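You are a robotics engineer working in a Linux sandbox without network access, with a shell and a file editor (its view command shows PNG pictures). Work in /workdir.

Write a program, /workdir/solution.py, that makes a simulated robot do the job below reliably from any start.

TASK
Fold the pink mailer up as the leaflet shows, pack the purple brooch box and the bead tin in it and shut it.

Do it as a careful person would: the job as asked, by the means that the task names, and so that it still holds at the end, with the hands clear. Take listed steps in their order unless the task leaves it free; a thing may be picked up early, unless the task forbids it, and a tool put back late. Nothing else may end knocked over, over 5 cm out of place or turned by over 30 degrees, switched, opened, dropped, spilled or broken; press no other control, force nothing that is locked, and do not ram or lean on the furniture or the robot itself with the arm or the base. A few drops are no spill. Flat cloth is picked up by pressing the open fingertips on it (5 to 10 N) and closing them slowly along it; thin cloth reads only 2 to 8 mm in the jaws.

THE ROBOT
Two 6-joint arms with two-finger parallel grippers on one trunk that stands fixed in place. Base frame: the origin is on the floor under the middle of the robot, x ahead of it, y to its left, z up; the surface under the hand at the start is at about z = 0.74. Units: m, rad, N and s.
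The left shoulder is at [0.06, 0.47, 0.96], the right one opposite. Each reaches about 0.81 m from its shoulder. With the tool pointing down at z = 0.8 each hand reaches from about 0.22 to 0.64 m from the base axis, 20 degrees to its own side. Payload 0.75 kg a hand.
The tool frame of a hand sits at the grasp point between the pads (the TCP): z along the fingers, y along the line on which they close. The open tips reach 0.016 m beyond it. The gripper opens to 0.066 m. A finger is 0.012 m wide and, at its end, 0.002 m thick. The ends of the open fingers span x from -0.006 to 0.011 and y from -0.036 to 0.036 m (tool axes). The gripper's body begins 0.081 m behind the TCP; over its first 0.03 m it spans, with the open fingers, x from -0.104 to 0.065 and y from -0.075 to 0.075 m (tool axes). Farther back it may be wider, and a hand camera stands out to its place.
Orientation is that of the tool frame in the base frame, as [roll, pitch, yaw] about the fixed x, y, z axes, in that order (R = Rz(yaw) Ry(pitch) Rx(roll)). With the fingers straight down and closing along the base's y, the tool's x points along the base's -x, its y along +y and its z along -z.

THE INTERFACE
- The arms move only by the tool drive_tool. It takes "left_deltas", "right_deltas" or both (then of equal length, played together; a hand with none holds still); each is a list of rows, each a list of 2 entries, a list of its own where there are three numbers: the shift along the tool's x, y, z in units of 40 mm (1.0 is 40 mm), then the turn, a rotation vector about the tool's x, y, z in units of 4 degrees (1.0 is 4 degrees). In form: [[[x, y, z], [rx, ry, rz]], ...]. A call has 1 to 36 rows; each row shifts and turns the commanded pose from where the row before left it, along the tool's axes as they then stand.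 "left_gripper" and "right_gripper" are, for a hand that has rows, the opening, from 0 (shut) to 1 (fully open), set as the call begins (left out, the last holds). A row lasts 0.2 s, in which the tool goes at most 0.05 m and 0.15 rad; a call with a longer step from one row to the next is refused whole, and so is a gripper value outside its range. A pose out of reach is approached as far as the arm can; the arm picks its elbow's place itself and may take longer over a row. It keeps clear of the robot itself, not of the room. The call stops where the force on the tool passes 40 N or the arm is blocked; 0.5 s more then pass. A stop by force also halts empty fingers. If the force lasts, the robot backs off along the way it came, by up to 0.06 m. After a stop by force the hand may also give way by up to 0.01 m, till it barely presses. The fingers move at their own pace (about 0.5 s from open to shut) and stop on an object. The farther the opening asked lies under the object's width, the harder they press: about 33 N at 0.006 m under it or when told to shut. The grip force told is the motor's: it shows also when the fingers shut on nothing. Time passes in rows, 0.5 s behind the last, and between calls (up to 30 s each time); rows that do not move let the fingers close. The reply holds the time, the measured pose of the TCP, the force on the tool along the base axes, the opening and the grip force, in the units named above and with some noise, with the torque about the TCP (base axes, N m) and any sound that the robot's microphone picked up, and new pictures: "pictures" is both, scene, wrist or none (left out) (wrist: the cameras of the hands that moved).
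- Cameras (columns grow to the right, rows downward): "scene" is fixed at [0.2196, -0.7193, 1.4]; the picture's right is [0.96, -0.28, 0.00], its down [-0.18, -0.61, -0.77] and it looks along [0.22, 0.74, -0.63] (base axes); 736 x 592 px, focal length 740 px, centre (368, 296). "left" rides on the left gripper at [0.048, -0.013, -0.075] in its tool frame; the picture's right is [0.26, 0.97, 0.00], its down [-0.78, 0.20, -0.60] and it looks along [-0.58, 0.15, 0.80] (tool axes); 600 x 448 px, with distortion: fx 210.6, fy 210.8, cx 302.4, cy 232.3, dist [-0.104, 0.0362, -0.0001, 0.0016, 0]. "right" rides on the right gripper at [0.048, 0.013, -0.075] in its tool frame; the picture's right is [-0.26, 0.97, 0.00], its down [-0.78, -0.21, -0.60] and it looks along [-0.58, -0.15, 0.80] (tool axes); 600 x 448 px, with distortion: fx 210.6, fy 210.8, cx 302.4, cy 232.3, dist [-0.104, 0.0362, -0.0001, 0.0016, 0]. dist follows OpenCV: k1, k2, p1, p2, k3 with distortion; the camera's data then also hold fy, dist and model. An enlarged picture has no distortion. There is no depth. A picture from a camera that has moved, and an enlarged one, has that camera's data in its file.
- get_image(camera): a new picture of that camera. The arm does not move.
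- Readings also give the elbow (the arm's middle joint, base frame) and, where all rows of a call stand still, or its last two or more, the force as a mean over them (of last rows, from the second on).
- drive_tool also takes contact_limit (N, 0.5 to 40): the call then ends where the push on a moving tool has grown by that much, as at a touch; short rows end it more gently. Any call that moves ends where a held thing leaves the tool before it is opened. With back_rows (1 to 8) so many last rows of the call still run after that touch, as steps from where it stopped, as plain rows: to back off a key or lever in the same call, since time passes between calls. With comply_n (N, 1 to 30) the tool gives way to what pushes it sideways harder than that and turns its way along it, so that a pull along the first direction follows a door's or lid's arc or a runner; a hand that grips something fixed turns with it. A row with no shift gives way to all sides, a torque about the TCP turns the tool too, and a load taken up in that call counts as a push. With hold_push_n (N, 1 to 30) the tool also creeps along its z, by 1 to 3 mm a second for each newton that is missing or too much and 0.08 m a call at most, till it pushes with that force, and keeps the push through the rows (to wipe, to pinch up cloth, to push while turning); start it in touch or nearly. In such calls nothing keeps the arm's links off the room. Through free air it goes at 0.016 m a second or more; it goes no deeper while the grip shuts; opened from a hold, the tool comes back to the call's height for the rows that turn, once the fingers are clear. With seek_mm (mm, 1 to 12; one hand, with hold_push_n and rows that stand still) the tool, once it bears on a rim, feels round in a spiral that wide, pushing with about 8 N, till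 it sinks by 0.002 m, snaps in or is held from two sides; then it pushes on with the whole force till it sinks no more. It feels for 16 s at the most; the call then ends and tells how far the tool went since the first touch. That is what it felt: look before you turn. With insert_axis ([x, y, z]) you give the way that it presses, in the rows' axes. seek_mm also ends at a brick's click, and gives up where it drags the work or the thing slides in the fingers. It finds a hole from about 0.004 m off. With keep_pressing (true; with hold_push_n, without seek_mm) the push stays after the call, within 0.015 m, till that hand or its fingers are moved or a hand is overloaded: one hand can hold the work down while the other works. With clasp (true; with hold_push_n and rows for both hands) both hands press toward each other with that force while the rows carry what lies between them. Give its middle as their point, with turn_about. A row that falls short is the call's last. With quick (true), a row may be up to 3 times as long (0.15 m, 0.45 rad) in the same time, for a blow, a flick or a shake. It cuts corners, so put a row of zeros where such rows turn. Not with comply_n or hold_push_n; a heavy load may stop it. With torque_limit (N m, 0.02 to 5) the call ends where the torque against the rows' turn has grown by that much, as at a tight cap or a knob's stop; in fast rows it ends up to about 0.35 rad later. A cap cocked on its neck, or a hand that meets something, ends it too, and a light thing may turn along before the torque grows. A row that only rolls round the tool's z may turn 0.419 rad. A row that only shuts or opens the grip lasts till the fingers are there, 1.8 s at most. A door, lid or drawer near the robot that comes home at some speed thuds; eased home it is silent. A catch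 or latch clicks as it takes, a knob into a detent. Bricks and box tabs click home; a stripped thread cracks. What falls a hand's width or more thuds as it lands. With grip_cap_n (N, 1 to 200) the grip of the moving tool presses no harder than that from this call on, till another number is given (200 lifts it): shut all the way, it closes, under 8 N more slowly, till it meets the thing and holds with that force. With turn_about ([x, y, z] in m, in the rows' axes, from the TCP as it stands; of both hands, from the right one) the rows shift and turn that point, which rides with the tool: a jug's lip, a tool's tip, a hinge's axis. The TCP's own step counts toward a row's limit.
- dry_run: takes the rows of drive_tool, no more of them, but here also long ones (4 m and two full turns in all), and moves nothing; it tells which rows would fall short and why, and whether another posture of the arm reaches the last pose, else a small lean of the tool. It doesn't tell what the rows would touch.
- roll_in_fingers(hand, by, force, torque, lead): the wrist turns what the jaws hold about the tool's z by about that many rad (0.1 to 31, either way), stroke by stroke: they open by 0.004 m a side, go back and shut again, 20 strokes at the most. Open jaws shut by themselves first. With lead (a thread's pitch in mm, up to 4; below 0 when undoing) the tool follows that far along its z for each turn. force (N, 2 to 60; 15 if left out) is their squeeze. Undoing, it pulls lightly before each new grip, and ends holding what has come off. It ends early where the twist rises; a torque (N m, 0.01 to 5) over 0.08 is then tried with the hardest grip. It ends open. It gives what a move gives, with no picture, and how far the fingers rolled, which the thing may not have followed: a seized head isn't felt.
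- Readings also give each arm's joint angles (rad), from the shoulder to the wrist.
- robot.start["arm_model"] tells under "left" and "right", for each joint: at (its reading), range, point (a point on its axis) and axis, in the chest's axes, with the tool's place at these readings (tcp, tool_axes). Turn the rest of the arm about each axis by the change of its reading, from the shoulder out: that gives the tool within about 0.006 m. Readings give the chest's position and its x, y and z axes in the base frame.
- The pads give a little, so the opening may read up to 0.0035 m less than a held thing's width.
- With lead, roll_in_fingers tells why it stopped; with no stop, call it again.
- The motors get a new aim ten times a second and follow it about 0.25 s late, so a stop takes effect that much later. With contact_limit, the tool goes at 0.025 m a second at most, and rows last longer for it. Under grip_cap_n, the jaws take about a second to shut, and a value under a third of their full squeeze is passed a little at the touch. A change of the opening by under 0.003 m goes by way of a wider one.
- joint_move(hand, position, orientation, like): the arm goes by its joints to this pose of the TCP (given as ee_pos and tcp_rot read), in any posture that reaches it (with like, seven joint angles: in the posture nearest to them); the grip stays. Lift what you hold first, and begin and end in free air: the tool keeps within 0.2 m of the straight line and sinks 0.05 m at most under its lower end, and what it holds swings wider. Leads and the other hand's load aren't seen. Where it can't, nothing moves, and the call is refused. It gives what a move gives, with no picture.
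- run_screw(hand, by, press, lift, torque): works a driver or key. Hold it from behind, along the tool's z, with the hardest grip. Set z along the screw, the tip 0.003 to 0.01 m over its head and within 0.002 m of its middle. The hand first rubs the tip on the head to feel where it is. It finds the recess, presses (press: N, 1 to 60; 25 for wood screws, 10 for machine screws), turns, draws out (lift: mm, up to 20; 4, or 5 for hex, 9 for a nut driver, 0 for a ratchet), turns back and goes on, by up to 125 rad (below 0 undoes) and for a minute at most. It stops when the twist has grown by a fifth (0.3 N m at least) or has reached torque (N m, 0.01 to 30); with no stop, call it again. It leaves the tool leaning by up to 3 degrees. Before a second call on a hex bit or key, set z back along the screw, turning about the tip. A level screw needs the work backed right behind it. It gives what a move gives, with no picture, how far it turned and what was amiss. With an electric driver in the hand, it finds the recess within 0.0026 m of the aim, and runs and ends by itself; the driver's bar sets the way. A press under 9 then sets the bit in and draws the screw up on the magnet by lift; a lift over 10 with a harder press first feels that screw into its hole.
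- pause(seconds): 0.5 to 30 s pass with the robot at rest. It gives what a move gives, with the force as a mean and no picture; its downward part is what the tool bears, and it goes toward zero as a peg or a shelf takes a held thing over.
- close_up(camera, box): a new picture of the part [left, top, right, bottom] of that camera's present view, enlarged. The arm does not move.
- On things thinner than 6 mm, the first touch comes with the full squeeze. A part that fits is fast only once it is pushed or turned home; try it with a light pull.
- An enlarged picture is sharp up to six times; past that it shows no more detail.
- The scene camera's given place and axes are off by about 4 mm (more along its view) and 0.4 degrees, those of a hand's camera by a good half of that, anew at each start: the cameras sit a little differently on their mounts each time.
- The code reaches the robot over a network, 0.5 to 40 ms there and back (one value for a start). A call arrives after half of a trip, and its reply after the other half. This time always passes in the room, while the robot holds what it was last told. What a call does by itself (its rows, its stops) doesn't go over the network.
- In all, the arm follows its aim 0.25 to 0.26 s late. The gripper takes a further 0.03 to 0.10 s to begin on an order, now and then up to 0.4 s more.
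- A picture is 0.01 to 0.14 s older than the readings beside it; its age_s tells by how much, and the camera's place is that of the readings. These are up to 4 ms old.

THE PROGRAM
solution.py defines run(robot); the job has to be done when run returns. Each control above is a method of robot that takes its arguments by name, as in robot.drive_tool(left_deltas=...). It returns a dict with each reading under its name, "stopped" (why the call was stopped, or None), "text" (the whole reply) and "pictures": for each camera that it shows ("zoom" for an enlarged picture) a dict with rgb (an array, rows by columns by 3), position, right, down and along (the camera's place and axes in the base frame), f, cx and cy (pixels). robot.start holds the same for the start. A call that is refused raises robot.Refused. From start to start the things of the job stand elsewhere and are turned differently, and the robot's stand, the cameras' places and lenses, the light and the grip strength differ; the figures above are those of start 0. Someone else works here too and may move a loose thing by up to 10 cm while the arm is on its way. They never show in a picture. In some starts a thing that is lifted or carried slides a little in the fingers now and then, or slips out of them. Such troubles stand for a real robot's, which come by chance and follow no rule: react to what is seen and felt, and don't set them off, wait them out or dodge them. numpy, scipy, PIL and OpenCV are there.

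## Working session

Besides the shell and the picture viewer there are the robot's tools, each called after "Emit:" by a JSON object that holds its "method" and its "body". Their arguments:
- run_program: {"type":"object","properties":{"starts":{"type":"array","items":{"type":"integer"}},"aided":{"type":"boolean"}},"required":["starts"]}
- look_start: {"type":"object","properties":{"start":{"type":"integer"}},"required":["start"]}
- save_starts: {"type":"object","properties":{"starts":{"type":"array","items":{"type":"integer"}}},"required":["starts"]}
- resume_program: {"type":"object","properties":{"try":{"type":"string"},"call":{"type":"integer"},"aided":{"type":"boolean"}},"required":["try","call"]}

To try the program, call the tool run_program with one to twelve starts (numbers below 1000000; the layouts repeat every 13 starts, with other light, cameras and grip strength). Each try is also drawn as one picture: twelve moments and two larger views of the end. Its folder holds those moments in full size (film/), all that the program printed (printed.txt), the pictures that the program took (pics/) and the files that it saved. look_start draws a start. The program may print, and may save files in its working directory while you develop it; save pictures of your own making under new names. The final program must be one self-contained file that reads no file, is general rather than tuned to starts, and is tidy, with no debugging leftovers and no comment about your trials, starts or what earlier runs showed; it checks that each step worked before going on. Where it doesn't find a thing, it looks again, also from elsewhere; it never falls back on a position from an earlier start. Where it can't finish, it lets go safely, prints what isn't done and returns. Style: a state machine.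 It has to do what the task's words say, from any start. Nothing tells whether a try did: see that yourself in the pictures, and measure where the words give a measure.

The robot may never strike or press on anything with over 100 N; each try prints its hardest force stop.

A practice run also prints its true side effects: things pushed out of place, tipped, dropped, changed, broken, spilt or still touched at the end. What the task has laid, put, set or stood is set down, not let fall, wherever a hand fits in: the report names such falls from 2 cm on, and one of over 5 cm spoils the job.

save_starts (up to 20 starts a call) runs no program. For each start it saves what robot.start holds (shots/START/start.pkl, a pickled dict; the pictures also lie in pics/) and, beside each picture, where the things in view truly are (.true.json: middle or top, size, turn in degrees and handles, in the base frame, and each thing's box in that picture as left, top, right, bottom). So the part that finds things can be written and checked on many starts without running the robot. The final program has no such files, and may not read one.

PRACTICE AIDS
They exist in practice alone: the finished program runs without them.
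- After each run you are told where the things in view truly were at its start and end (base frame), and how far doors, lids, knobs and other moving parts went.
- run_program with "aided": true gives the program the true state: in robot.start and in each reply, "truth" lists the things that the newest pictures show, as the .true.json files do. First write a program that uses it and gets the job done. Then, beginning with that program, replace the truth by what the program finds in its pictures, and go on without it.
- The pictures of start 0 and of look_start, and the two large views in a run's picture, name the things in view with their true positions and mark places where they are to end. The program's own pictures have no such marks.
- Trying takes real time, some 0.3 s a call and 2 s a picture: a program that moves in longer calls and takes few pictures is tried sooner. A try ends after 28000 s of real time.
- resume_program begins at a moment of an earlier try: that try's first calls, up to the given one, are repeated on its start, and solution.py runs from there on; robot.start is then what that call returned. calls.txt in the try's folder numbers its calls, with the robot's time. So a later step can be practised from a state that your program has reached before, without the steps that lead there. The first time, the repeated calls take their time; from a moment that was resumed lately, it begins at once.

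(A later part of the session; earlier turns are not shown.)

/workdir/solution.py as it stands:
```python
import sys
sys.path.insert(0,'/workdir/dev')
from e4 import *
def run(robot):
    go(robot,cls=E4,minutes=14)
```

```bash
cd /workdir; cat src/p7_machine.py; cat dev/dev.py dev/e1.py
```

```text
# ---------------------------------------------------------------- the state machine

class State(Enum):
    SURVEY = "find the blank"
    LOOK = "see how the mailer stands"
    CLEAR = "move the things clear of the blank"
    PLACE = "bring the mailer into reach"
    BACK_WALL = "raise the back wall"
    FRONT_CREASE = "bend the front wall off the table"
    FRONT_WALL = "raise the front wall"
    EARS = "fold the ears in"
    FLAP_CREASE = "bend the side flaps off the table"
    FLAP = "raise the side flaps"
    SIDE_WALL = "roll the side walls over the ears"
    WINGS = "bend the lid's wings"
    WING = "crease the lid's wings"
    TUCK = "bend the tuck flap"
    PACK = "pack the brooch box and the bead tin"
    SHUT = "shut the lid"
    DONE = "done"


# Where the arms work best on the mailer: its x, y and yaw, and the leeway in each.
STATIONS = {State.BACK_WALL: ((305, 25, -88), (10, 18, 5)),
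            **dict.fromkeys((State.FRONT_CREASE, State.FRONT_WALL), ((423, 0, -90), (15, 24, 9))),
            **dict.fromkeys((State.EARS, State.FLAP_CREASE, State.FLAP, State.SIDE_WALL), ((418, 0, -90), (22, 30, 11))),
            **dict.fromkeys((State.WINGS, State.WING, State.TUCK, State.PACK, State.SHUT), ((376, -3, -92), (14, 20, 5)))}


class Machine(Job):
    """Each state does one step; then the mailer is looked at, and what is seen decides the next state."""

    TRIES = 7

    def __init__(self, robot):
        super().__init__(robot)
        self.tries = Counter()
        self.placings = 0

    def in_the_way(self, thing):
        self.sighted(thing)
        x, y, z = self.places[thing][:3, 3]
        return abs(y) < 335 or x < 290 or cKDTree(self.card()).query((x, y, z))[0] < 70

    def packed(self, thing):
        middle = self.arms.frame[:2, 3]
        pose, score = search_thing(self.views, thing, middle - 70, middle + 70, 2, CARD)
        inside = np.all(np.abs(apply(inverse(self.arms.frame), pose[:3, 3])[:2]) < (70, 40))
        self.note(f'packed {thing} {apply(inverse(self.arms.frame), pose[:3, 3]).round()} {score:.2f}', False)
        return thing in self.set_in and inside and score > 0.3

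    def off_table(self, crease, enough):
        """Whether a finger fits under a panel; half the angle will do where it has just been bent."""
        return self.angles[crease] > (enough / 2 if crease in self.started else enough)

    def step_due(self):
        """The first step of the job that is still to be done, with what it is to be done to."""
        angles, loose = self.angles, [side for side in SIDES if not self.locked(side)]
        for thing in THINGS:
            if loose and self.in_the_way(thing):
                return State.CLEAR, thing
        if len(loose) == 2 and angles["back"] < 72:
            return State.BACK_WALL,
        if len(loose) == 2 and angles["front"] < 70:
            return State.FRONT_WALL if self.off_table("front", 18) else State.FRONT_CREASE,
        for side in loose:
            if angles["outer", side] < 30 and (self.ear_out("back ear", side) or self.ear_out("front ear", side)):
                return State.EARS, side
        for side in loose:
            if angles["outer", side] >= 30:
                return State.SIDE_WALL, side
            return State.FLAP if self.off_table(("outer", side), 12) else State.FLAP_CREASE, side
        shutting = angles["lid"] > 30 and len(self.set_in) == len(THINGS)
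        if shutting and angles["lid"] > 84:
            return State.DONE,
        if min(angles["wing", side] for side in SIDES) < 30:
            return State.WINGS,
        for side in SIDES:
            if angles["wing", side] < 80:
                return State.WING, side
        if angles["tuck"] < (28 if shutting else 38):
            return State.TUCK,
        for thing in THINGS:
            if not shutting and not self.packed(thing):
                return State.PACK, thing
        return State.SHUT,

    def next_state(self):
        """The step that is due, unless the mailer has to be brought to its station first."""
        step = self.step_due()
        if step[0] in STATIONS and self.placings < 3 and self.angles["lid"] < 30:
            station, leeway = STATIONS[step[0]]
            off = np.abs(np.subtract(coordinates(self.arms.frame), station))
            if np.any(off * (1 + self.tries[step] / 4) > leeway):
                return State.PLACE, station
        return step

    def release(self):
        """Sets down what is carried, lets go of the card and draws both hands back."""
        arms = self.arms
        if self.load and arms.width(self.load) > 30:
            self.set_down(self.load, place((8 - self.tip(self.load)[2]) * Z) @ arms.wanted(self.load))
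        self.load = None
        for side in sorted(SIDES, key=lambda side: arms.hands[side].push[2], reverse=True):
            opening = min(OPEN, arms.width(side) + 25) if arms.width(side) > 1 else 0
            for back in 0, 45, 45:
                try:
                    arms.move({side: arms.wanted(side) @ place(-back * Z)}, grip={side: opening}, push={side: NO_PUSH}, stay=1)
                except Trouble as trouble:
                    print(f"While drawing back: {trouble}.")
        arms.align()

    def act(self, state, *what):
        """Carries out one state and gives the next."""
        if state is State.LOOK:
            self.look()
            return self.next_state()
        self.placings = self.placings + 1 if state is State.PLACE else 0
        {State.SURVEY: self.survey, State.CLEAR: self.park, State.PLACE: self.move_to,
         State.BACK_WALL: self.raise_back, State.FRONT_CREASE: self.start_front, State.FRONT_WALL: self.raise_front,
         State.EARS: self.fold_ears, State.FLAP_CREASE: self.start_flap, State.FLAP: self.raise_flap,
         State.SIDE_WALL: self.fold_side, State.WINGS: self.bend_wings, State.WING: self.crease_wing,
         State.TUCK: self.bend_tuck, State.PACK: self.pack, State.SHUT: self.shut_lid}[state](*what)
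        return State.LOOK,

    def run(self, step=(State.SURVEY,)):
        while step[0] is not State.DONE:
            self.entered(step)
            state = step[0]
            self.tries[step] += state is not State.PLACE
            if self.tries[step] > self.TRIES:
                raise Trouble(f"I could not {state.value}")
            try:
                step = self.act(*step)
                self.tries[State.LOOK,] = 0
            except Trouble as trouble:
                print(f"Trying to {state.value}: {trouble}.")
                self.release()
                step = step if state is State.SURVEY else (State.LOOK,)


def run(robot):
    machine = Machine(robot)
    try:
        machine.run()
        print("The mailer is folded, packed and shut.")
    except Trouble as trouble:
        machine.release()
        print(f"The job is not finished: {trouble}.")
from lib import *
import os,traceback,copy
State._missing_=classmethod(lambda c,v:c.LOOK)
def short(n): return ''.join(w[0] for w in n.split()[2:])
KEY={'bw':'back','fw':'front','l':'lid','tf':'tuck'}
for s,c in((-1,'l'),(1,'r')):
    for k,n in(('lw','wing'),('be','back ear'),('fe','front ear'),('ow','outer'),('wt','top'),('iw','inner')): KEY[c+k]=(n,s)
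RK={v:k for k,v in KEY.items()}
def out(o):
    with open('out.txt','a') as g: g.write(o.replace('. ',' ').replace('.]',']').replace('   ',' ').replace('  ',' ').replace('[ ','[')+'\n')
import builtins
_print=builtins.print
def _both(*a,**k): _print(*a,**k); out('!! '+' '.join(map(str,a))[:200])
class Count:
    def __init__(s,robot,n): s.r=robot; s.n=n; s.start=robot.start; s.Refused=getattr(robot,'Refused',Exception); s.T={}; s.clock=robot.start.get('clock',0); s.shots=[]; s.keep=False
    def __getattr__(s,k):
        def f(**kw):
            s.n+=1; r=getattr(s.r,k)(**kw)
            if 'clock' in r:
                s.clock=r['clock']; s.keep=s.keep and sys._getframe(2).f_code.co_name=='play' and 'views_from' in [sys._getframe(i).f_code.co_name for i in range(3,7)]
                if not s.keep: s.T={}; s.shots=[]
                with open('log.txt','a') as g: g.write(f"{s.n} {r['clock']:.0f}s "+' | '.join(f"{h[0]} p{(np.array(r[h+'_ee_pos'])*1000-(0,0,740)).round().astype(int)} F{np.array(r[h+'_contact_force']).round().astype(int)} q{np.degrees(np.array(r[h+'_joint angles'])[JOINTS]).round().astype(int)} w{r[h+'_width']*1000:.1f}" for h in('left','right')).replace('  ',' ').replace('  ',' ')+'\n')
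            if r.get('pictures'):
                s.keep='views_from' in [sys._getframe(i).f_code.co_name for i in range(1,4)]
                s.T.update({t['name']:t for t in r.get('truth',[])})
                for c,p in r['pictures'].items(): s.shots.append((kw.get('camera',c),{**p,'rgb':cv2.imencode('.webp',p['rgb'],[cv2.IMWRITE_WEBP_QUALITY,101])[1]}))
            if r.get('stopped'): out(f'[{s.n}] STOPPED '+r['stopped'][:90])
            for l in r['text'].split('\n'):
                if k in('drive_tool','pause') and not any(w in l for w in('stopped in','clock','_ee_pos','tcp_rot','force','torque:','width','joint','elbow','chest','truth','stops so far')) and l.strip(): out(f'   [{s.n}]>> '+l[:160])
            return r
        return f
_play=Arms.play
def play(s,tracks,**kw):
    _play(s,tracks,**kw); f=sys._getframe(1); names=[]
    while f and len(names)<4: names.append(f.f_code.co_name); f=f.f_back
    with open('joints.pkl','ab') as g:
        for side in tracks:
            h=s.hands[side]; pickle.dump(dict(n=s.robot.n,side=side,names=names,want=h.joints,aim=h.invert(h.aim,h.joints),read=h.joints_read(s.reading),drift=h.drift,push=h.push,track=np.array(tracks[side]),stay=kw.get('stay',0),w=s.width(side)),g)
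Arms.play=play
def true_angles(T,frame):
    A={short(n):t['now'] for n,t in T.items() if 'now' in t}
    v=frame[:3,1]; ax={short(k):np.array(t['axis']) for k,t in T.items() if 'axis' in t}
    def via(keys,sg):
        for k in keys:
            if k in ax:
                a=ax[k]*(-1 if k[0]=='r' else 1)*sg
                return np.degrees(np.arctan2(a[2],a@v*sg))
    for k,keys,sg in(('bw',('lbe','rbe'),1),('fw',('lfe','rfe'),-1)):
        if k not in A and via(keys,sg) is not None: A[k]=via(keys,sg)
    if 'l' not in A and 'bw' in A and via(('llw','rlw'),1) is not None: A['l']=wrap(via(('llw','rlw'),1)-A['bw'])
    return A
def tpose(t): return on_table(t['centre'][0]*1000,t['centre'][1]*1000,t['yaw'])
class Dev(Machine):
    notecams=None; D=np.eye(4); stop=None; notes=True
    def head(s,tag): return f'[{s.arms.robot.n} {s.arms.robot.clock:.0f}s] {tag}'
    def note(s,tag,what=None):
        rb=s.arms.robot; o=s.head(tag); n0=rb.n
        if what is None and s.notes:
            ims=[]
            for c in s.notecams or ('scene','right' if s.arms.hands[LEFT].push[2]<-12 else 'left'):
                im=rb.get_image(camera=c)['pictures'][c]['rgb'][...,::-1].copy(); cv2.putText(im,f'{rb.n} {tag}',(5,22),0,0.7,(0,255,255),2); ims.append(cv2.resize(im,(600,448)))
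            cv2.imwrite(f's{n0:03d}.jpg',np.hstack(ims))
            m=rb.T.get('pink mailer')
            if m: o+=f" dM{np.round(coordinates(inverse(s.arms.frame)@s.D@tpose(m)))}"+(f" tilt{m['tilt']}" if m.get('tilt') else '')
            o+=''.join(f' {k}={v:.0f}' for k,v in sorted(true_angles(rb.T,s.arms.frame).items()) if abs(v-s.base.get(KEY[k],0))>(12 if k[-1]=='e' else 3))
        if what is None:
            for side in SIDES:
                p=s.tip(side); w=apply(s.arms.wanted(side),TIP)
                if p[2]<150 or np.linalg.norm(p-w)>3: o+=f' |{NAME[side][0]} {p.round(0)} e{(p-w).round(1)} w{s.arms.width(side):.0f}'
        elif tag.startswith('survey'):
            m=rb.T.get('pink mailer')
            if m: s.D=s.arms.frame@inverse(tpose(m)); o=s.head('survey')+f" minshare {min(eval(tag[7:]))} D{np.subtract(coordinates(s.arms.frame),coordinates(tpose(m)))}"
            o+=' '.join(f' {np.degrees(h.offsets)}{h.shift}' for h in s.arms.hands.values())
        elif tag.startswith('hover'):
            t=rb.T.get('purple brooch box' if 'brooch' in tag else 'bead tin'); o+=f' {np.round(coordinates(what))}'
            if t: x,y,a=np.subtract(coordinates(inverse(s.D)@what),coordinates(tpose(t))); o+=f' err{np.array([x,y,wrap(a+90,180)])}'
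            pickle.dump(dict(shots=rb.shots,T=rb.T,cams=(s.scene,*s.cameras.values()),D=s.D),open(f'hover{rb.n:03d}.pkl','wb'))
        out('  '+o)
    def fitted(s,frame,angles,shares):
        rb=s.arms.robot; A=true_angles(rb.T,frame); m=rb.T.get('pink mailer')
        pickle.dump(dict(shots=rb.shots,T=rb.T,A=A,cams=(s.scene,*s.cameras.values()),D=s.D,frame=s.arms.frame,angles=s.angles,fit=(frame,angles)),open(f'look{rb.n:03d}.pkl','wb'))
        o=s.head('look')+f' {np.round(coordinates(frame))} q'+'/'.join(f'{100*q:.0f}' for q in shares)
        if m: o+=f" err{np.array(coordinates(inverse(frame)@s.D@tpose(m)))}"+(f" tilt{m['tilt']}" if m.get('tilt') else '')
        for n,v in angles.items():
            k=RK[n]; wrong=k in A and abs(A[k]-v)>(10 if k[-1] in 'e' or k[1:] in('wt','iw') else 5)
            if wrong or abs(v-s.base.get(n,0))>(12 if k[-1]=='e' else 4): o+=f' {k}={v:.0f}'+(f'({A[k]:.0f}!)' if wrong else '')
        s.base=dict(angles); out('  '+o)
    def entered(s,step):
        a=s.arms; rb=a.robot
        if step[0] is State.LOOK and s.left is not None:
            s.left-=1
        if step[0] is not State.LOOK:
            keep=a.reading,s.views; s.n=rb.n; a.robot=a.reading=None; w=s.whole_scene=copy.copy(s.whole_scene); w.votes=w.shade=w.rosiness=None; s.views=[]
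            pickle.dump(({k:v for k,v in s.__dict__.items() if k not in('stop','left')},step),open(f'st{s.n:03d}.pkl','wb')); a.robot=rb; a.reading,s.views=keep
            out(s.head(' '.join([step[0].name,*map(str,step[1:])]))+time.strftime(' @%M:%S'))
            if time.time()>END or s.tries[step]>=4 or s.stop and s.stop(step) or s.left is not None and s.left<=0: raise KeyboardInterrupt
def go(robot,path=None,stop=None,steps=None,cls=Dev,first=None,minutes=30):
    global END; END=time.time()+60*minutes
    builtins.print=_both
    if isinstance(path,list):
        cands=path; path=None
        for c in cands:
            run,n=c.split(':'); d=f'/workdir/runs/{run}'
            t=[float(l.split()[1]) for l in open(d+'/calls.txt') if l.split()[0]==n][0]
            if abs(t-robot.start['clock'])<0.15: path=f'{d}/st{int(n):03d}.pkl'
        assert path or robot.start['clock']==0
    if path:
        j=cls.__new__(cls); j.__dict__,step=pickle.load(open(path,'rb')); j.arms.robot=Count(robot,j.n); j.arms.reading=robot.start; step=first or step; j.arms.__dict__.setdefault('aligned',True); j.arms.__dict__.setdefault('clicks',0); j.__dict__.setdefault('placings',0)
    else: j=cls(Count(robot,0)); step=(State.SURVEY,); j.base={}
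    j.stop=stop; j.left=steps
    try: j.run(step); out(j.head('DONE'))
    except KeyboardInterrupt: out('halted')
    except Trouble as t: print('GIVE UP',t); j.release()
    except Exception: out(traceback.format_exc())
from dev import *
class E1(Dev):
    notecams=('scene',)
```

```bash
cd /workdir; nproc; grep -n "def pry" -A32 src_0920/p4_moves.py; grep -n "def take_wing" -A26 src_0920/p6_steps.py; grep -n "def raise_back" -A32 src_0920/p6_steps.py
```

```text
2
78:    def pry(self, side, root, way, length, camera, top, force=8, lean=0):
79-        """Lifts a flat flap by the friction of a fingertip on its edge, till it keeps some of the bend."""
80-        axes = tool(way * sin(13) + leaning(side, lean), camera)
81-        tip = finger(axes, way)
82-
83-        def along(angle):
84-            return way * cos(angle) + Z * sin(angle)
85-
86-        def on_arc(angle, radius=length):
87-            return at(root + radius * along(angle) + level * Z, axes, tip)
88-
89-        outside = root + way * (length + 6)
90-        self.travel({side: at(outside + 45 * Z, axes, tip)}, grip={side: OPEN})
91-        level = self.land(side, outside[:2], axes, 1.5, tip) - 0.3
92-        self.work(side, on_arc(0, length - 1), -9 * way - 5.5 * Z, bracing=0.5, step=2, stay=2)
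93-        self.work(side, [on_arc(angle) for angle in sweep(0, top, 8)], -force * along(top / 2), bracing=0.7, step=9)
94-        self.arms.wait(2)
95-        self.work(side, on_arc(top - 8, length + 16), NO_PUSH)
96-
97-    def scoop(self, side, root, way, length, axes, depth=15):
98-        """Slides the lower finger along the table under a raised edge; gives the poses that carry it round the crease."""
99-        tip = finger(axes, way)
100-
101-        def on_arc(angle, radius=length - depth):
102-            return at(root + radius * (way * cos(angle) + Z * sin(angle)) + level * cos(angle) * Z, axes, tip)
103-
104-        outside = root + way * (length + 9)
105-        self.travel({side: at(outside + 7 * way + 50 * Z, axes, tip)}, grip={side: OPEN})
106-        level = self.land(side, outside[:2], axes, 2.5, tip) + 4
107-        self.work(side, [on_arc(0, length + 7), on_arc(0)], NO_PUSH, step=6)
108-        return on_arc
39:    def take_wing(self):
40-        """Gets the jaws round the lid's left wing."""
41-        arms, root, length = self.arms, np.array([-WING_ROOT, 198, 0]), WING_TIP - WING_ROOT
42-        shape = self.angles["back"], self.angles["lid"], self.angles["wing", LEFT]
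43-        if shape[0] > 20:
44-            self.travel({LEFT: self.on_wing(*shape, 95)}, grip={LEFT: 44})
45-            arms.move({LEFT: self.on_wing(*shape)})
46-            arms.move({LEFT: self.on_wing(*shape)}, grip={LEFT: 0}, stay=3)
47-        else:
48-            self.hold(RIGHT, (60, 198), leaning(RIGHT, 35))
49-            if shape[2] < 16:
50-                self.pry(LEFT, root, -U, length, -V, 40)
51-                self.rise(LEFT, height=60)
52-            on_arc = self.scoop(LEFT, root, -U, length, tool(leaning(LEFT, 48), V))
53-            arms.move({LEFT: [on_arc(15), on_arc(30)]}, step=6, push={LEFT: NO_PUSH})
54-            self.angles["wing", LEFT] = 34
55-            arms.move({LEFT: self.on_wing(0, 0, 36, 30)}, grip={LEFT: 26})
56-            arms.move({LEFT: self.on_wing(0, 0, 36)}, grip={LEFT: 0}, stay=3)
57-            self.rise(RIGHT, height=30)
58-        self.note('gripped')
59-        if not 1.1 < arms.width(LEFT) < 5:
60-            raise Trouble("the wing is not between the jaws")
61-
62-    @staticmethod
63-    def on_wing(wall, lid, wing, depth=18):
64-        pose = folded({"back": wall, "lid": lid, ("wing", LEFT): wing})["wing", LEFT]
65-        return pose @ at((-WING_ROOT - depth, 198, CARD / 2), tool((-cos(10), sin(10), 0), V))
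106:    def raise_back(self):
107-        self.take_wing()
108-        self.crease_back()
109-
110-    def crease_front(self, top=144):
111-        arms, length = self.arms, 60.3
112-        root = np.array([36, -HALF_DEPTH, 0])
113-        self.hold(RIGHT, (86, 14), leaning(RIGHT, 42, 0), 21, entry=(45, -20, 50))
114-        if self.angles["front"] < 16:
115-            self.pry(LEFT, root, -V, length, -U, 48, 11, lean=11)
116-        on_arc = self.scoop(LEFT, root, -V, length, tool(leaning(LEFT, 33, -62), -U), depth=10)
117-        self.note('under')
118-        self.work(LEFT, [on_arc(angle) for angle in sweep(0, 60, 10)], 2 * Z + 2 * V, step=7)
119-        self.note('60')
120-        self.work(LEFT, [on_arc(angle) for angle in sweep(60, 110)], 4.5 * V, step=8)
121-        self.note('110')
122-        self.work(LEFT, [on_arc(angle) for angle in sweep(110, top, 10)], 3 * V - 5 * Z, step=8)
123-        self.note('top')
124-        self.insist(LEFT, [Z], 7)
125-        self.note('top')
126-        self.work(LEFT, [on_arc(angle) for angle in sweep(top, 70)], NO_PUSH, step=10)
127-        self.angles.update({"front": 88, ("front ear", LEFT): -15, ("front ear", RIGHT): -15})
128-        self.rise(LEFT, height=90)
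129-        self.let_go(RIGHT, (45, -20, 45))
130-
131-    def fold_ear(self, side, end, top=142):
132-        """Pushes an ear of the front (end -1) or back wall round its upright crease."""
133-        arms, name = self.arms, ("front ear" if end < 0 else "back ear", side)
134-        wall = self.angles["front" if end < 0 else "back"]
135-        height = 15
136-        hinge = np.array([side * EAR_ROOT, end * (HALF_DEPTH + height / np.tan(np.radians(wall))), height])
137-
138-        axes = tool(leaning(side, 52, -17), -V) if end > 0 else tool(leaning(side, 35), Z)
```

```bash
cd /workdir; for r in 074 075 076 077 078; do for d in runs/${r}_start*; do echo "== $d"; awk '/BACK_WALL/{f=1;c=0} f&&c<7{print substr($0,1,150); c++} /FRONT|EARS/{f=0}' $d/out.txt | grep -E "BACK_WALL|edge|arc|look|!!|STOP|under|gripped" | head -14; done; done 2>/dev/null | head -150
```

```text
== runs/074_start8
== runs/075_start8
== runs/076_start0
[90 148s] BACK_WALL @22:00
 [110 185s] gripped dM[14 -13 -8] liw=0 llw=13 |l [-97 195 12] e[3.9 -2.8 0.1] w0 |r [61 197 30] e[1.4 -0.6 0.1] w0
!! Trying to raise the back wall: the wing is not between the jaws.
 [125 206s] look [296 -11 -99] q95 err[-1 0.4 -0.1] llw=12
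 [143 237s] look [302 1 -91] q94 err[-0.6 0.5 0.1]
[143 237s] BACK_WALL @23:19
 [163 274s] gripped dM[3 3 -1] liw=0 llw=34 |l [-102 204 16] e[-1.4 5.8 4.2] w2 |r [61 199 30] e[1.4 0.9 -0 ] w0
 [200 329s] look [415 3 -90] q94 err[-0.9 1 -0.3] bw=83 llw=1 lbe=-17 rbe=-16
== runs/076_start1
[74 122s] BACK_WALL @21:28
 [94 160s] gripped dM[3 -0 -2] llw=34 |l [-104 204 17] e[-3.3 6.5 4.9] w2 |r [62 200 33] e[2.4 2 2.9] w0
 [131 214s] look [421 -14 -83] q94 err[1.2 -0.5 -0.9] bw=78 lbe=-20 rbe=-24
== runs/076_start10
[74 130s] BACK_WALL @21:38
 [94 167s] gripped dM[2 3 -2] llw=34 |l [-103 204 17] e[-2.2 6.3 5.2] w2 |r [61 201 28] e[0.6 3 -2.1] w0
 [131 223s] look [426 -9 -85] q93 err[-0.6 1.4 0.4] bw=82 lbe=-20 rbe=-21
== runs/076_start11
[72 119s] BACK_WALL @21:18
 [92 156s] gripped dM[-1 5 -2] llw=34 |l [-103 204 18] e[-2 6 5.5] w2 |r [62 199 28] e[2.1 1.1 -1.9] w0
 [129 211s] look [425 -2 -88] q97 err[-1.1 0.3 0.8] bw=83 lbe=-15 rbe=-14
== runs/076_start3
[90 147s] BACK_WALL @21:35
 [110 185s] gripped dM[3 3 -2] llw=35 |l [-105 202 17] e[-3.6 4.2 4.8] w2 |r [63 201 30] e[3 2.6 0.3] w0
 [147 240s] look [421 -5 -88] q96 err[-1.2 1.3 0.5] bw=81
== runs/076_start4
[107 182s] BACK_WALL @22:04
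 [127 219s] gripped dM[3 4 -2] llw=35 |l [-102 203 17] e[-1.1 4.8 5.3] w2 |r [65 201 30] e[4.5 2.7 -0.1] w0
 [164 273s] look [414 0 -91] q96 err[-0.1 1.3 0 ] bw=80
== runs/076_start6
[74 128s] BACK_WALL @21:15
 [94 166s] gripped dM[3 0 -2] llw=34 |l [-107 205 18] e[-5.5 7.2 6.3] w2 |r [61 199 33] e[0.5 0.6 2.8] w0
 [131 221s] look [425 -14 -83] q95 err[1.4 -0.6 -0.8] bw=81 lbe=-21 rbe=-21
== runs/076_start8
[90 152s] BACK_WALL @21:40
 [110 189s] gripped dM[-0 -1 -0] |l [-102 195 11] e[-0.6 -3.3 -1.2] w0 |r [61 201 27] e[0.9 2.8 -3 ] w0
!! Trying to raise the back wall: the wing is not between the jaws.
 [125 210s] look [316 17 -89] q96 err[-0.1 -0.1 -0.1]
 [143 240s] look [310 2 -90] q96 err[0.1 0.3 0.6]
[143 240s] BACK_WALL @22:55
 [163 278s] gripped dM[0 0 -0] |l [-100 195 11] e[1.1 -2.9 -0.7] w0 |r [60 201 28] e[0.3 2.5 -2.5] w0
!! Trying to raise the back wall: the wing is not between the jaws.
 [178 298s] look [310 3 -90] q96 err[0.8 0.4 -0.1]
[178 298s] BACK_WALL @23:48
 [198 336s] gripped dM[1 -1 -0] |l [-102 194 12] e[-0.8 -3.5 -0.3] w0 |r [60 200 26] e[-0.1 2.1 -4.3] w0
!! Trying to raise the back wall: the wing is not between the jaws.
 [213 357s] look [309 2 -91] q96 err[0.5 0.1 0.1]
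[213 357s] BACK_WALL @24:39
== runs/077_start0
[123 212s] BACK_WALL @03:32
== runs/077_start1
[90 160s] BACK_WALL @02:03
== runs/077_start10
[94 161s] BACK_WALL @02:04
== runs/077_start4
[130 225s] BACK_WALL @03:43
== runs/077_start6
[73 131s] BACK_WALL @01:36
== runs/077_start8
[106 187s] BACK_WALL @03:00
== runs/078_start0
[107 178s] BACK_WALL @28:30
 [116 197s] edge -3.5 dM[-2 3 -1] liw=0 |l [-104 203 8] e[2.5 4.5 1.8] w66 |r [63 200 4] e[3.4 1.5 -0.7] w0
 [119 200s] arc -15.4 dM[-2 -0 -1] liw=0 llw=6 rwt=0 |l [-60 174 38] e[34.8 -24.2 -2.7] w66 |r [58 196 4] e[-1.6 -2.4 -0.3] w0
 [131 219s] gripped dM[2 1 -2] liw=0 llw=34 |l [-102 204 17] e[-0.7 6.3 4.9] w2 |r [61 197 29] e[0.7 -0.8 -0.8] w0
== runs/078_start1
[74 123s] BACK_WALL @27:39
 [83 143s] edge -1.6 dM[-0 -1 -1] |l [-106 201 7] e[0.6 2.8 0.5] w66 |r [62 199 5] e[2.1 1 -0.2] w0
 [86 146s] arc -0.8 dM[-0 -1 -1] llw=30 |l [-99 201 34] e[-4.2 2.6 -7.5] w66 |r [62 199 5] e[2.1 0.9 -0.1] w0
 [98 164s] gripped dM[2 2 -3] llw=34 |l [-104 205 17] e[-2.9 6.6 5.4] w2 |r [63 201 31] e[3.5 3.2 1.1] w0
== runs/078_start11
[72 121s] BACK_WALL @27:18
 [81 139s] edge -4.2 dM[-4 3 -1] |l [-103 200 9] e[3.1 1.7 2.6] w66 |r [61 201 5] e[0.9 3.1 -0.1] w0
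 [84 142s] arc -13.1 dM[-6 0 -1] |l [-69 181 42] e[26 -17.3 1 ] w66 |r [57 198 5] e[-2.6 0.3 -0.3] w0
 [96 161s] gripped dM[-4 -2 -1] |l [-100 198 12] e[1 0.4 0.3] w0 |r [59 198 26] e[-1.2 0.3 -4.5] w0
!! Trying to raise the back wall: the wing is not between the jaws.
 [111 181s] look [305 4 -89] q95 err[-0.1 0.9 0.5]
[111 181s] BACK_WALL @28:15
 [120 200s] edge -2.5 dM[-1 1 1] |l [-105 198 7] e[1.5 0 0.1] w66 |r [59 198 5] e[-1.4 0.4 -0.3] w0
 [123 203s] arc -2.6 dM[-1 2 1] llw=32 |l [-97 198 34] e[-2 0.1 -6.9] w66 |r [59 198 5] e[-1.3 0.4 -0.2] w0
 [135 222s] gripped dM[1 5 -1] llw=33 |l [-105 205 19] e[-4.1 7.1 6.7] w2 |r [62 201 31] e[1.8 3 0.7] w0
== runs/078_start15
[107 176s] BACK_WALL @28:36
 [116 195s] edge -2.3 dM[-1 -0 0] |l [-105 199 8] e[1.3 0.9 0.8] w66 |r [59 199 5] e[-1.2 0.8 -0.5] w0
 [119 198s] arc -16.6 dM[-1 -0 0] |l [-65 177 37] e[30.4 -21.3 -4.2] w66 |r [59 198 5] e[-1.4 0.4 -0.3] w0
 [131 216s] gripped dM[-1 -1 -1] |l [-103 196 10] e[-1.5 -1.7 -1.8] w0 |r [59 198 27] e[-0.7 0.3 -2.7] w0
!! Trying to raise the back wall: the wing is not between the jaws.
 [146 238s] look [315 2 -93] q96 err[0.6 -0.6 0.2]
[146 238s] BACK_WALL @29:48
 [155 258s] edge -2.2 dM[-0 0 0] |l [-105 199 7] e[1.2 1.1 0.8] w66 |r [59 199 5] e[-0.6 0.8 -0.2] w0
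 [158 261s] arc -14.9 dM[-0 -3 0] |l [-64 175 38] e[31.1 -23 -2.6] w66 |r [56 196 5] e[-3.6 -1.8 -0.3] w0
 [170 280s] gripped dM[2 -5 0] |l [-100 196 11] e[0.8 -1.7 -0.5] w0 |r [60 198 30] e[-0.3 -0.1 -0.3] w0
!! Trying to raise the back wall: the wing is not between the jaws.
 [185 301s] look [310 1 -94] q94 err[0.6 -0.4 0.6]
[185 301s] BACK_WALL @31:05
 [194 320s] edge -2.4 dM[-0 1 -0] liw=0 |l [-105 201 7] e[1.4 3.1 0.6] w66 |r [59 199 5] e[-1 1.1 0.3] w0
== runs/078_start16
[90 150s] BACK_WALL @27:37
 [99 170s] edge -2.8 dM[-2 2 -1] liw=0 |l [-105 198 3] e[1.8 -0.2 0.2] w66 |r [61 200 5] e[1.2 1.8 -0.1] w0
 [102 172s] arc -17.8 dM[-1 2 -1] liw=0 llw=8 |l [-73 180 33] e[22.2 -17.8 -3.9] w66 |r [61 200 5] e[0.8 1.5 -0.3] w0
 [114 191s] gripped dM[-0 4 -3] liw=0 llw=34 |l [-105 203 17] e[-3.6 5.5 5 ] w2 |r [63 199 29] e[3 0.7 -0.9] w0
!! Trying to raise the back wall: a pose is out of reach.
 [135 219s] look [300 4 -89] q93 err[-0.2 0.8 -0.3] llw=24
[135 219s] BACK_WALL @28:56
 [147 246s] gripped dM[1 3 -2] liw=0 llw=35 |l [-105 205 16] e[-4.1 6.6 4 ] w2 |r [64 200 30] e[3.7 2.1 0 ] w0
!! Trying to raise the back wall: a pose is out of reach.
 [168 274s] look [298 -8 -90] q94 err[-0.4 0.6 0.5]
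[186 305s] BACK_WALL @30:55
 [198 332s] gripped dM[0 2 -2] liw=0 llw=35 |l [-105 204 16] e[-4.3 6.3 3.8] w2 |r [62 199 32] e[2.2 0.7 2.2] w0
 [235 388s] look [423 -6 -89] q94 err[-1.2 0.9 0.3] bw=84 llw=-0 lbe=-16 rbe=-15
== runs/078_start18
[90 164s] BACK_WALL @27:43
 [99 183s] edge -4.0 dM[-3 2 -1] llw=3 |l [-103 201 10] e[2.9 3.5 3.6] w66 |r [61 201 5] e[1.3 2.9 -0.2] w0
 [102 186s] arc -15.0 dM[-2 1 -1] llw=5 |l [-65 173 36] e[30.3 -24.6 -4.5] w66 |r [61 201 5] e[1.1 2.7 -0.2] w0
 [114 205s] gripped dM[-1 6 -2] llw=34 |l [-103 204 18] e[-2 6.4 5.7] w2 |r [63 202 27] e[2.5 4.3 -2.8] w0
== runs/078_start20
[74 129s] BACK_WALL @27:11
 [83 147s] edge -1.1 dM[-4 3 -1] llw=5 |l [-106 203 11] e[0.1 5.1 5.1] w66 |r [63 201 4] e[2.5 2.8 -0.5] w0
 [86 150s] arc -15.6 dM[-4 0 -1] llw=8 |l [-75 183 35] e[19.4 -14.7 -4.8] w66 |r [61 200 4] e[0.5 1.6 -0.4] w0
 [98 170s] gripped dM[1 1 -2] llw=35 |l [-102 203 16] e[-1.2 4.6 3.6] w2 |r [60 201 29] e[-0.3 2.6 -0.9] w0
== runs/078_start22
[74 125s] BACK_WALL @27:27
 [83 144s] edge -2.9 dM[-0 0 -1] |l [-104 199 7] e[1.9 1.4 0.5] w66 |r [61 200 5] e[1.3 2 -0.3] w0
 [86 147s] arc -14.7 dM[-1 0 -1] llw=8 |l [-66 178 39] e[28.7 -20.5 -1.6] w66 |r [61 200 5] e[0.7 1.8 -0.3] w0
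 [98 165s] gripped dM[2 3 -2] llw=34 |l [-103 202 18] e[-2.4 4.5 6.1] w2 |r [62 198 29] e[1.8 0.5 -0.7] w0
== runs/078_start23
[74 129s] BACK_WALL @27:52
 [83 148s] edge -0.9 dM[-2 3 0] |l [-106 201 8] e[-0.2 3.1 0.8] w66 |r [63 200 5] e[3 2.2 -0.6] w0
 [86 151s] arc -0.0 dM[-2 3 0] llw=30 |l [-100 201 34] e[-5.1 3.2 -7.3] w66 |r [63 200 5] e[2.9 2.2 -0.3] w0
 [98 170s] gripped dM[-1 6 -2] llw=34 |l [-105 204 17] e[-3.5 6.4 5.1] w2 |r [62 199 26] e[1.9 0.7 -3.9] w0
== runs/078_start25
[90 152s] BACK_WALL @27:31
 [99 172s] edge -1.2 dM[-0 0 -0] |l [-106 199 7] e[0.1 0.6 0.9] w66 |r [63 199 4] e[3.1 1.4 -0.6] w0
 [102 174s] arc -13.7 dM[-1 0 -0] llw=8 |l [-78 183 36] e[17.3 -14.8 -4 ] w66 |r [61 199 4] e[1.3 1.1 -0.3] w0
 [114 193s] gripped dM[2 3 -1] llw=35 |l [-104 202 16] e[-2.7 3.7 4.4] w2 |r [61 200 30] e[1.2 2.1 0 ] w0
== runs/078_start4
[90 151s] BACK_WALL @28:15
 [99 170s] edge -1.2 dM[-1 2 -1] |l [-106 200 9] e[0.2 1.6 1.9] w66 |r [63 200 4] e[2.8 1.8 -0.5] w0
 [102 173s] arc -1.0 dM[-1 2 -1] llw=31 |l [-99 200 34] e[-3.9 1.8 -6.9] w66 |r [63 200 4] e[2.9 1.8 -0.4] w0
 [114 191s] gripped dM[0 5 -3] llw=34 |l [-104 205 18] e[-3 7.1 5.7] w2 |r [62 202 34] e[2 4.3 4 ] w0
== runs/078_start8
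[108 184s] BACK_WALL @28:38
 [117 204s] edge -0.6 dM[-4 4 -1] llw=4 |l [-107 203 9] e[-0.4 5.1 4.6] w66 |r [61 202 5] e[1 4 -0.2] w0
 [120 207s] arc -16.6 dM[-3 3 -1] |l [-69 176 34] e[25.6 -22.4 -4.7] w66 |r [60 202 5] e[0.5 3.6 0 ] w0
 [132 226s] gripped dM[-2 1 -1] |l [-100 196 11] e[1.1 -1.5 -0.7] w0 |r [61 201 29] e[0.6 3.3 -1.2] w0
!! Trying to raise the back wall: the wing is not between the jaws.
 [147 247s] look [310 5 -91] q96 err[0.2 -0.2 0.7]
[147 247s] BACK_WALL @29:53
```

```bash
cd /workdir; for r in 076 078 079; do for d in runs/${r}_start*; do echo "$d $(stat -c %y $d/look*.pkl | sort | head -1 | cut -c12-19) $(stat -c %y $d/out.txt | cut -c12-19) $(grep -E '^\[' $d/out.txt | grep -v STOP | tail -1 | cut -c1-40)"; done; done; cat build.py; cat seq.sh; grep -E "BACK_WALL|edge|arc|look|!!|under|gripped" runs/079_start8/out.txt runs/079_start15/out.txt -h | cut -c1-150 | head -60
```

```text
runs/076_start0 09:20:36 09:39:36 [565 947s] FLAP 1 @39:36
runs/076_start1 09:20:32 09:26:27 [272 424s] FRONT_WALL @26:27
runs/076_start10 09:20:35 09:47:30 [759 1253s] DONE
runs/076_start11 09:20:29 09:43:22 [680 1089s] PACK brooch box @43:22
runs/076_start3 09:20:05 09:45:31 [703 1166s] DONE
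runs/076_start4 09:20:08 09:38:07 [531 891s] FLAP 1 @38:07
runs/076_start6 09:20:08 09:40:32 [580 979s] DONE
runs/076_start8 09:20:06 09:24:39 [213 357s] BACK_WALL @24:39
runs/078_start0 10:26:27 10:45:24 [533 900s] FLAP -1 @45:24
runs/078_start1 10:26:37 10:42:30 [445 774s] FLAP -1 @42:30
runs/078_start11 10:26:23 10:52:41 [788 1268s] SIDE_WALL 1 @52:41
runs/078_start15 10:26:42 10:34:01 [281 456s] BACK_WALL @34:01
runs/078_start16 10:25:55 10:40:50 [451 702s] FRONT_WALL @40:50
runs/078_start18 10:25:44 10:52:48 [711 1209s] DONE
runs/078_start20 10:25:56 10:42:52 [454 784s] FLAP -1 @42:52
runs/078_start22 10:26:21 10:49:55 [673 1111s] DONE
runs/078_start23 10:26:45 10:42:01 [427 719s] FLAP -1 @42:01
runs/078_start25 10:25:40 10:42:34 [452 768s] FLAP -1 @42:34
runs/078_start4 10:26:45 10:47:53 [597 986s] FLAP 1 @47:53
runs/078_start8 10:26:29 10:34:07 [282 465s] BACK_WALL @34:07
runs/079_start0 12:15:27 12:40:51 [625 1077s] DONE
runs/079_start15 12:15:24 12:23:47 [234 403s] BACK_WALL @23:47
runs/079_start16 12:15:31 12:52:24 [885 1526s] DONE
runs/079_start8 12:15:30 12:24:51 [258 444s] BACK_WALL @24:51
import glob,re,sys
parts=[open(f).read().strip('\n') for f in sorted(glob.glob('/workdir/src/p*.py'))]
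s='\n\n\n'.join(parts)+'\n'
s=re.sub(r'^ *self\.(note|fitted|entered)\(.*\n','',s,flags=re.M)
open(sys.argv[1] if len(sys.argv)>1 else '/workdir/solution.py','w').write(s)
compile(s,'solution','exec'); print(s.count('\n'),'lines; longest',max(map(len,s.split('\n'))))
#!/bin/bash
for d in runs/$1*; do echo ${d#runs/}: $(grep -E "^\[[0-9]+ [0-9]+s\] [A-Z]" $d/out.txt | sed -E 's/^\[([0-9]+) ([0-9]+)s\] /\1:/; s/ @.*//; s/_WALL//; s/ brooch box/b/; s/ bead tin/t/; s/PLACE [0-9]+/P/; s/ -1/L/; s/ 1$/R/' | tr '\n' ' ') $(tail -1 $d/out.txt | cut -c1-80); done
 [40 64s] look [343 132 -93] q96 err[-0.1 -0.1 -0 ]
 [56 92s] look [343 132 -93] q97 err[-0 -0.1 -0 ]
 [72 121s] look [343 132 -93] q96 err[-0 -0.1 -0 ]
 [90 156s] look [318 46 -88] q96 err[0.2 0.2 -0 ]
 [108 187s] look [309 28 -88] q96 err[0.6 -0.2 0.5]
[108 187s] BACK_WALL @18:28
 [116 205s] edge 1.3 dM[-0 -0 1] |l [-106 196 4] e[-4.8 0.8 0.6] w66 |r [-15 -27 4] e[-1 -0.8 -0.2] w0
!! Trying to raise the back wall: stopped in row 3 (right hand): the force on the tool passed its limit at 40 N (the readings are from after the stop)
 [133 226s] look [307 29 -87] q96 err[0.4 -0.3 0.5]
[133 226s] BACK_WALL @19:20
 [141 243s] edge -0.1 dM[1 -0 1] |l [-104 195 4] e[-3.1 -0.1 0.6] w66 |r [-13 -27 4] e[0.7 -0.8 -0.5] w0
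 [144 247s] arc 45.2 dM[0 -1 1] |l [-79 134 83] e[22.7 -38.7 -9 ] w66 |r [-14 -26 4] e[0.4 -0.3 -0.3] w0
 [152 264s] under dM[2 -1 -0] |l [-114 204 24] e[-11.7 5.7 -3.1] w66 |r [-12 -26 4] e[2 -0.1 -0.7] w0
!! Trying to raise the back wall: the card is not between the jaws.
 [168 288s] look [307 27 -88] q95 err[0.8 0.1 0.4]
[168 288s] BACK_WALL @20:53
 [176 306s] edge 0.1 dM[1 -1 0] |l [-106 195 4] e[-4.2 -0.3 0.8] w66 |r [-12 -25 4] e[2 1 -0.4] w0
 [179 310s] arc 44.6 dM[-0 -1 1] |l [-79 135 82] e[22.8 -37.8 -9 ] w66 |r [-13 -25 4] e[0.9 1.3 -0.3] w0
 [187 327s] under dM[2 -2 -1] |l [-115 205 25] e[-12.6 6.9 -2.8] w66 |r [-11 -25 4] e[2.8 1.3 -0.7] w0
!! Trying to raise the back wall: the card is not between the jaws.
 [203 351s] look [306 26 -89] q95 err[0.5 0.2 0.3]
[203 351s] BACK_WALL @22:30
 [211 369s] edge -0.1 dM[1 -1 0] |l [-105 195 4] e[-3.8 -0.3 0.8] w66 |r [-14 -24 4] e[-0.4 2.2 -0.6] w0
 [214 372s] arc 19.7 dM[1 -2 1] bw=12 l=39 llw=7 |l [-97 153 87] e[4.5 -19.1 -4.8] w66 |r [-14 -25 4] e[-0 1.4 -0.2] w0
 [222 389s] under dM[1 -3 1] l=14 |l [-104 199 28] e[-1.7 1.5 0.8] w66 |r [-13 -25 4] e[0.9 1.2 -0.5] w0
!! Trying to raise the back wall: stopped in row 1 (right hand): the force on the tool passed its limit at 40 N (the readings are from after the stop)
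 [240 414s] look [297 26 -84] q92 err[0.8 0 0.1] bw=4 l=13 llw=4
 [258 444s] look [302 25 -88] q91 err[1 0 0.2]
[258 444s] BACK_WALL @24:51
 [40 63s] look [326 -2 -96] q95 err[-0.1 0.1 -0 ]
 [56 90s] look [326 -2 -96] q95 err[-0.1 0.1 -0 ]
 [72 118s] look [326 -2 -96] q94 err[-0.2 0 -0 ]
 [90 150s] look [310 24 -89] q94 err[0.1 -0.3 0.2]
[90 150s] BACK_WALL @17:28
 [98 168s] edge -0.6 dM[1 -1 0] |l [-105 195 6] e[-3.4 -0.7 0.6] w66 |r [-13 -27 4] e[1.5 -0.5 -0.2] w0
 [101 172s] arc 45.5 dM[1 -1 0] |l [-76 134 84] e[25.1 -37.4 -9.1] w66 |r [-12 -27 4] e[1.6 -0.7 -0.3] w0
 [110 190s] under dM[2 -1 0] |l [-114 203 26] e[-11.8 4.7 -3.7] w66 |r [-12 -27 4] e[1.8 -0.6 -0.6] w0
!! Trying to raise the back wall: the card is not between the jaws.
 [126 213s] look [309 23 -90] q93 err[-0 -0.5 0.6] llw=27
[126 213s] BACK_WALL @19:07
 [134 232s] edge -3.3 dM[1 -1 1] llw=20 |l [-103 192 6] e[-1.3 -2.8 0.5] w66 |r [-12 -25 4] e[1.6 1.2 -0.2] w0
 [137 236s] arc 19.8 dM[1 -1 1] bw=18 l=18 llw=62 |l [-94 154 87] e[7.7 -17.2 -7.3] w66 |r [-12 -25 4] e[1.6 1.1 -0.2] w0
 [146 253s] under dM[1 -1 1] llw=32 |l [-102 197 28] e[0.4 -0.5 -1.5] w66 |r [-12 -25 4] e[1.8 0.9 -0.2] w0
!! Trying to raise the back wall: the card is not between the jaws.
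 [162 276s] look [309 23 -89] q93 err[0.2 -0.2 0.5] llw=32
[162 276s] BACK_WALL @20:39
 [170 295s] edge -4.7 dM[1 -1 1] llw=24 |l [-101 192 6] e[0.1 -3.8 0.5] w66 |r [-12 -26 4] e[2.3 -0.1 -0.3] w0
 [173 298s] arc 21.9 dM[1 -1 1] bw=18 l=19 llw=63 |l [-93 152 87] e[8.9 -19.4 -6.9] w66 |r [-12 -26 4] e[1.8 0.2 -0.2] w0
 [182 316s] under dM[2 -1 1] |l [-103 199 29] e[-0.7 0.5 -0.7] w66 |r [-12 -26 4] e[2.2 -0.1 -0.2] w0
!! Trying to raise the back wall: the card is not between the jaws.
 [198 340s] look [308 22 -89] q93 err[0.3 -0.6 0.5]
[198 340s] BACK_WALL @22:14
 [206 358s] edge -5.1 dM[1 -1 0] llw=25 |l [-101 191 6] e[-0.1 -4.3 0.4] w66 |r [-12 -26 4] e[1.6 0.5 -0.4] w0
 [209 362s] arc 23.1 dM[1 -2 0] bw=18 l=19 llw=66 |l [-92 151 88] e[10 -20.6 -5.8] w66 |r [-12 -26 4] e[1.6 0.3 -0.5] w0
 [218 380s] under dM[2 -2 0] |l [-104 197 28] e[-1.2 -1.2 -1.8] w66 |r [-12 -26 4] e[2.3 -0.2 -0.6] w0
!! Trying to raise the back wall: the card is not between the jaws.
 [234 403s] look [308 21 -89] q93 err[0.4 -0.8 0.3]
[234 403s] BACK_WALL @23:47
```

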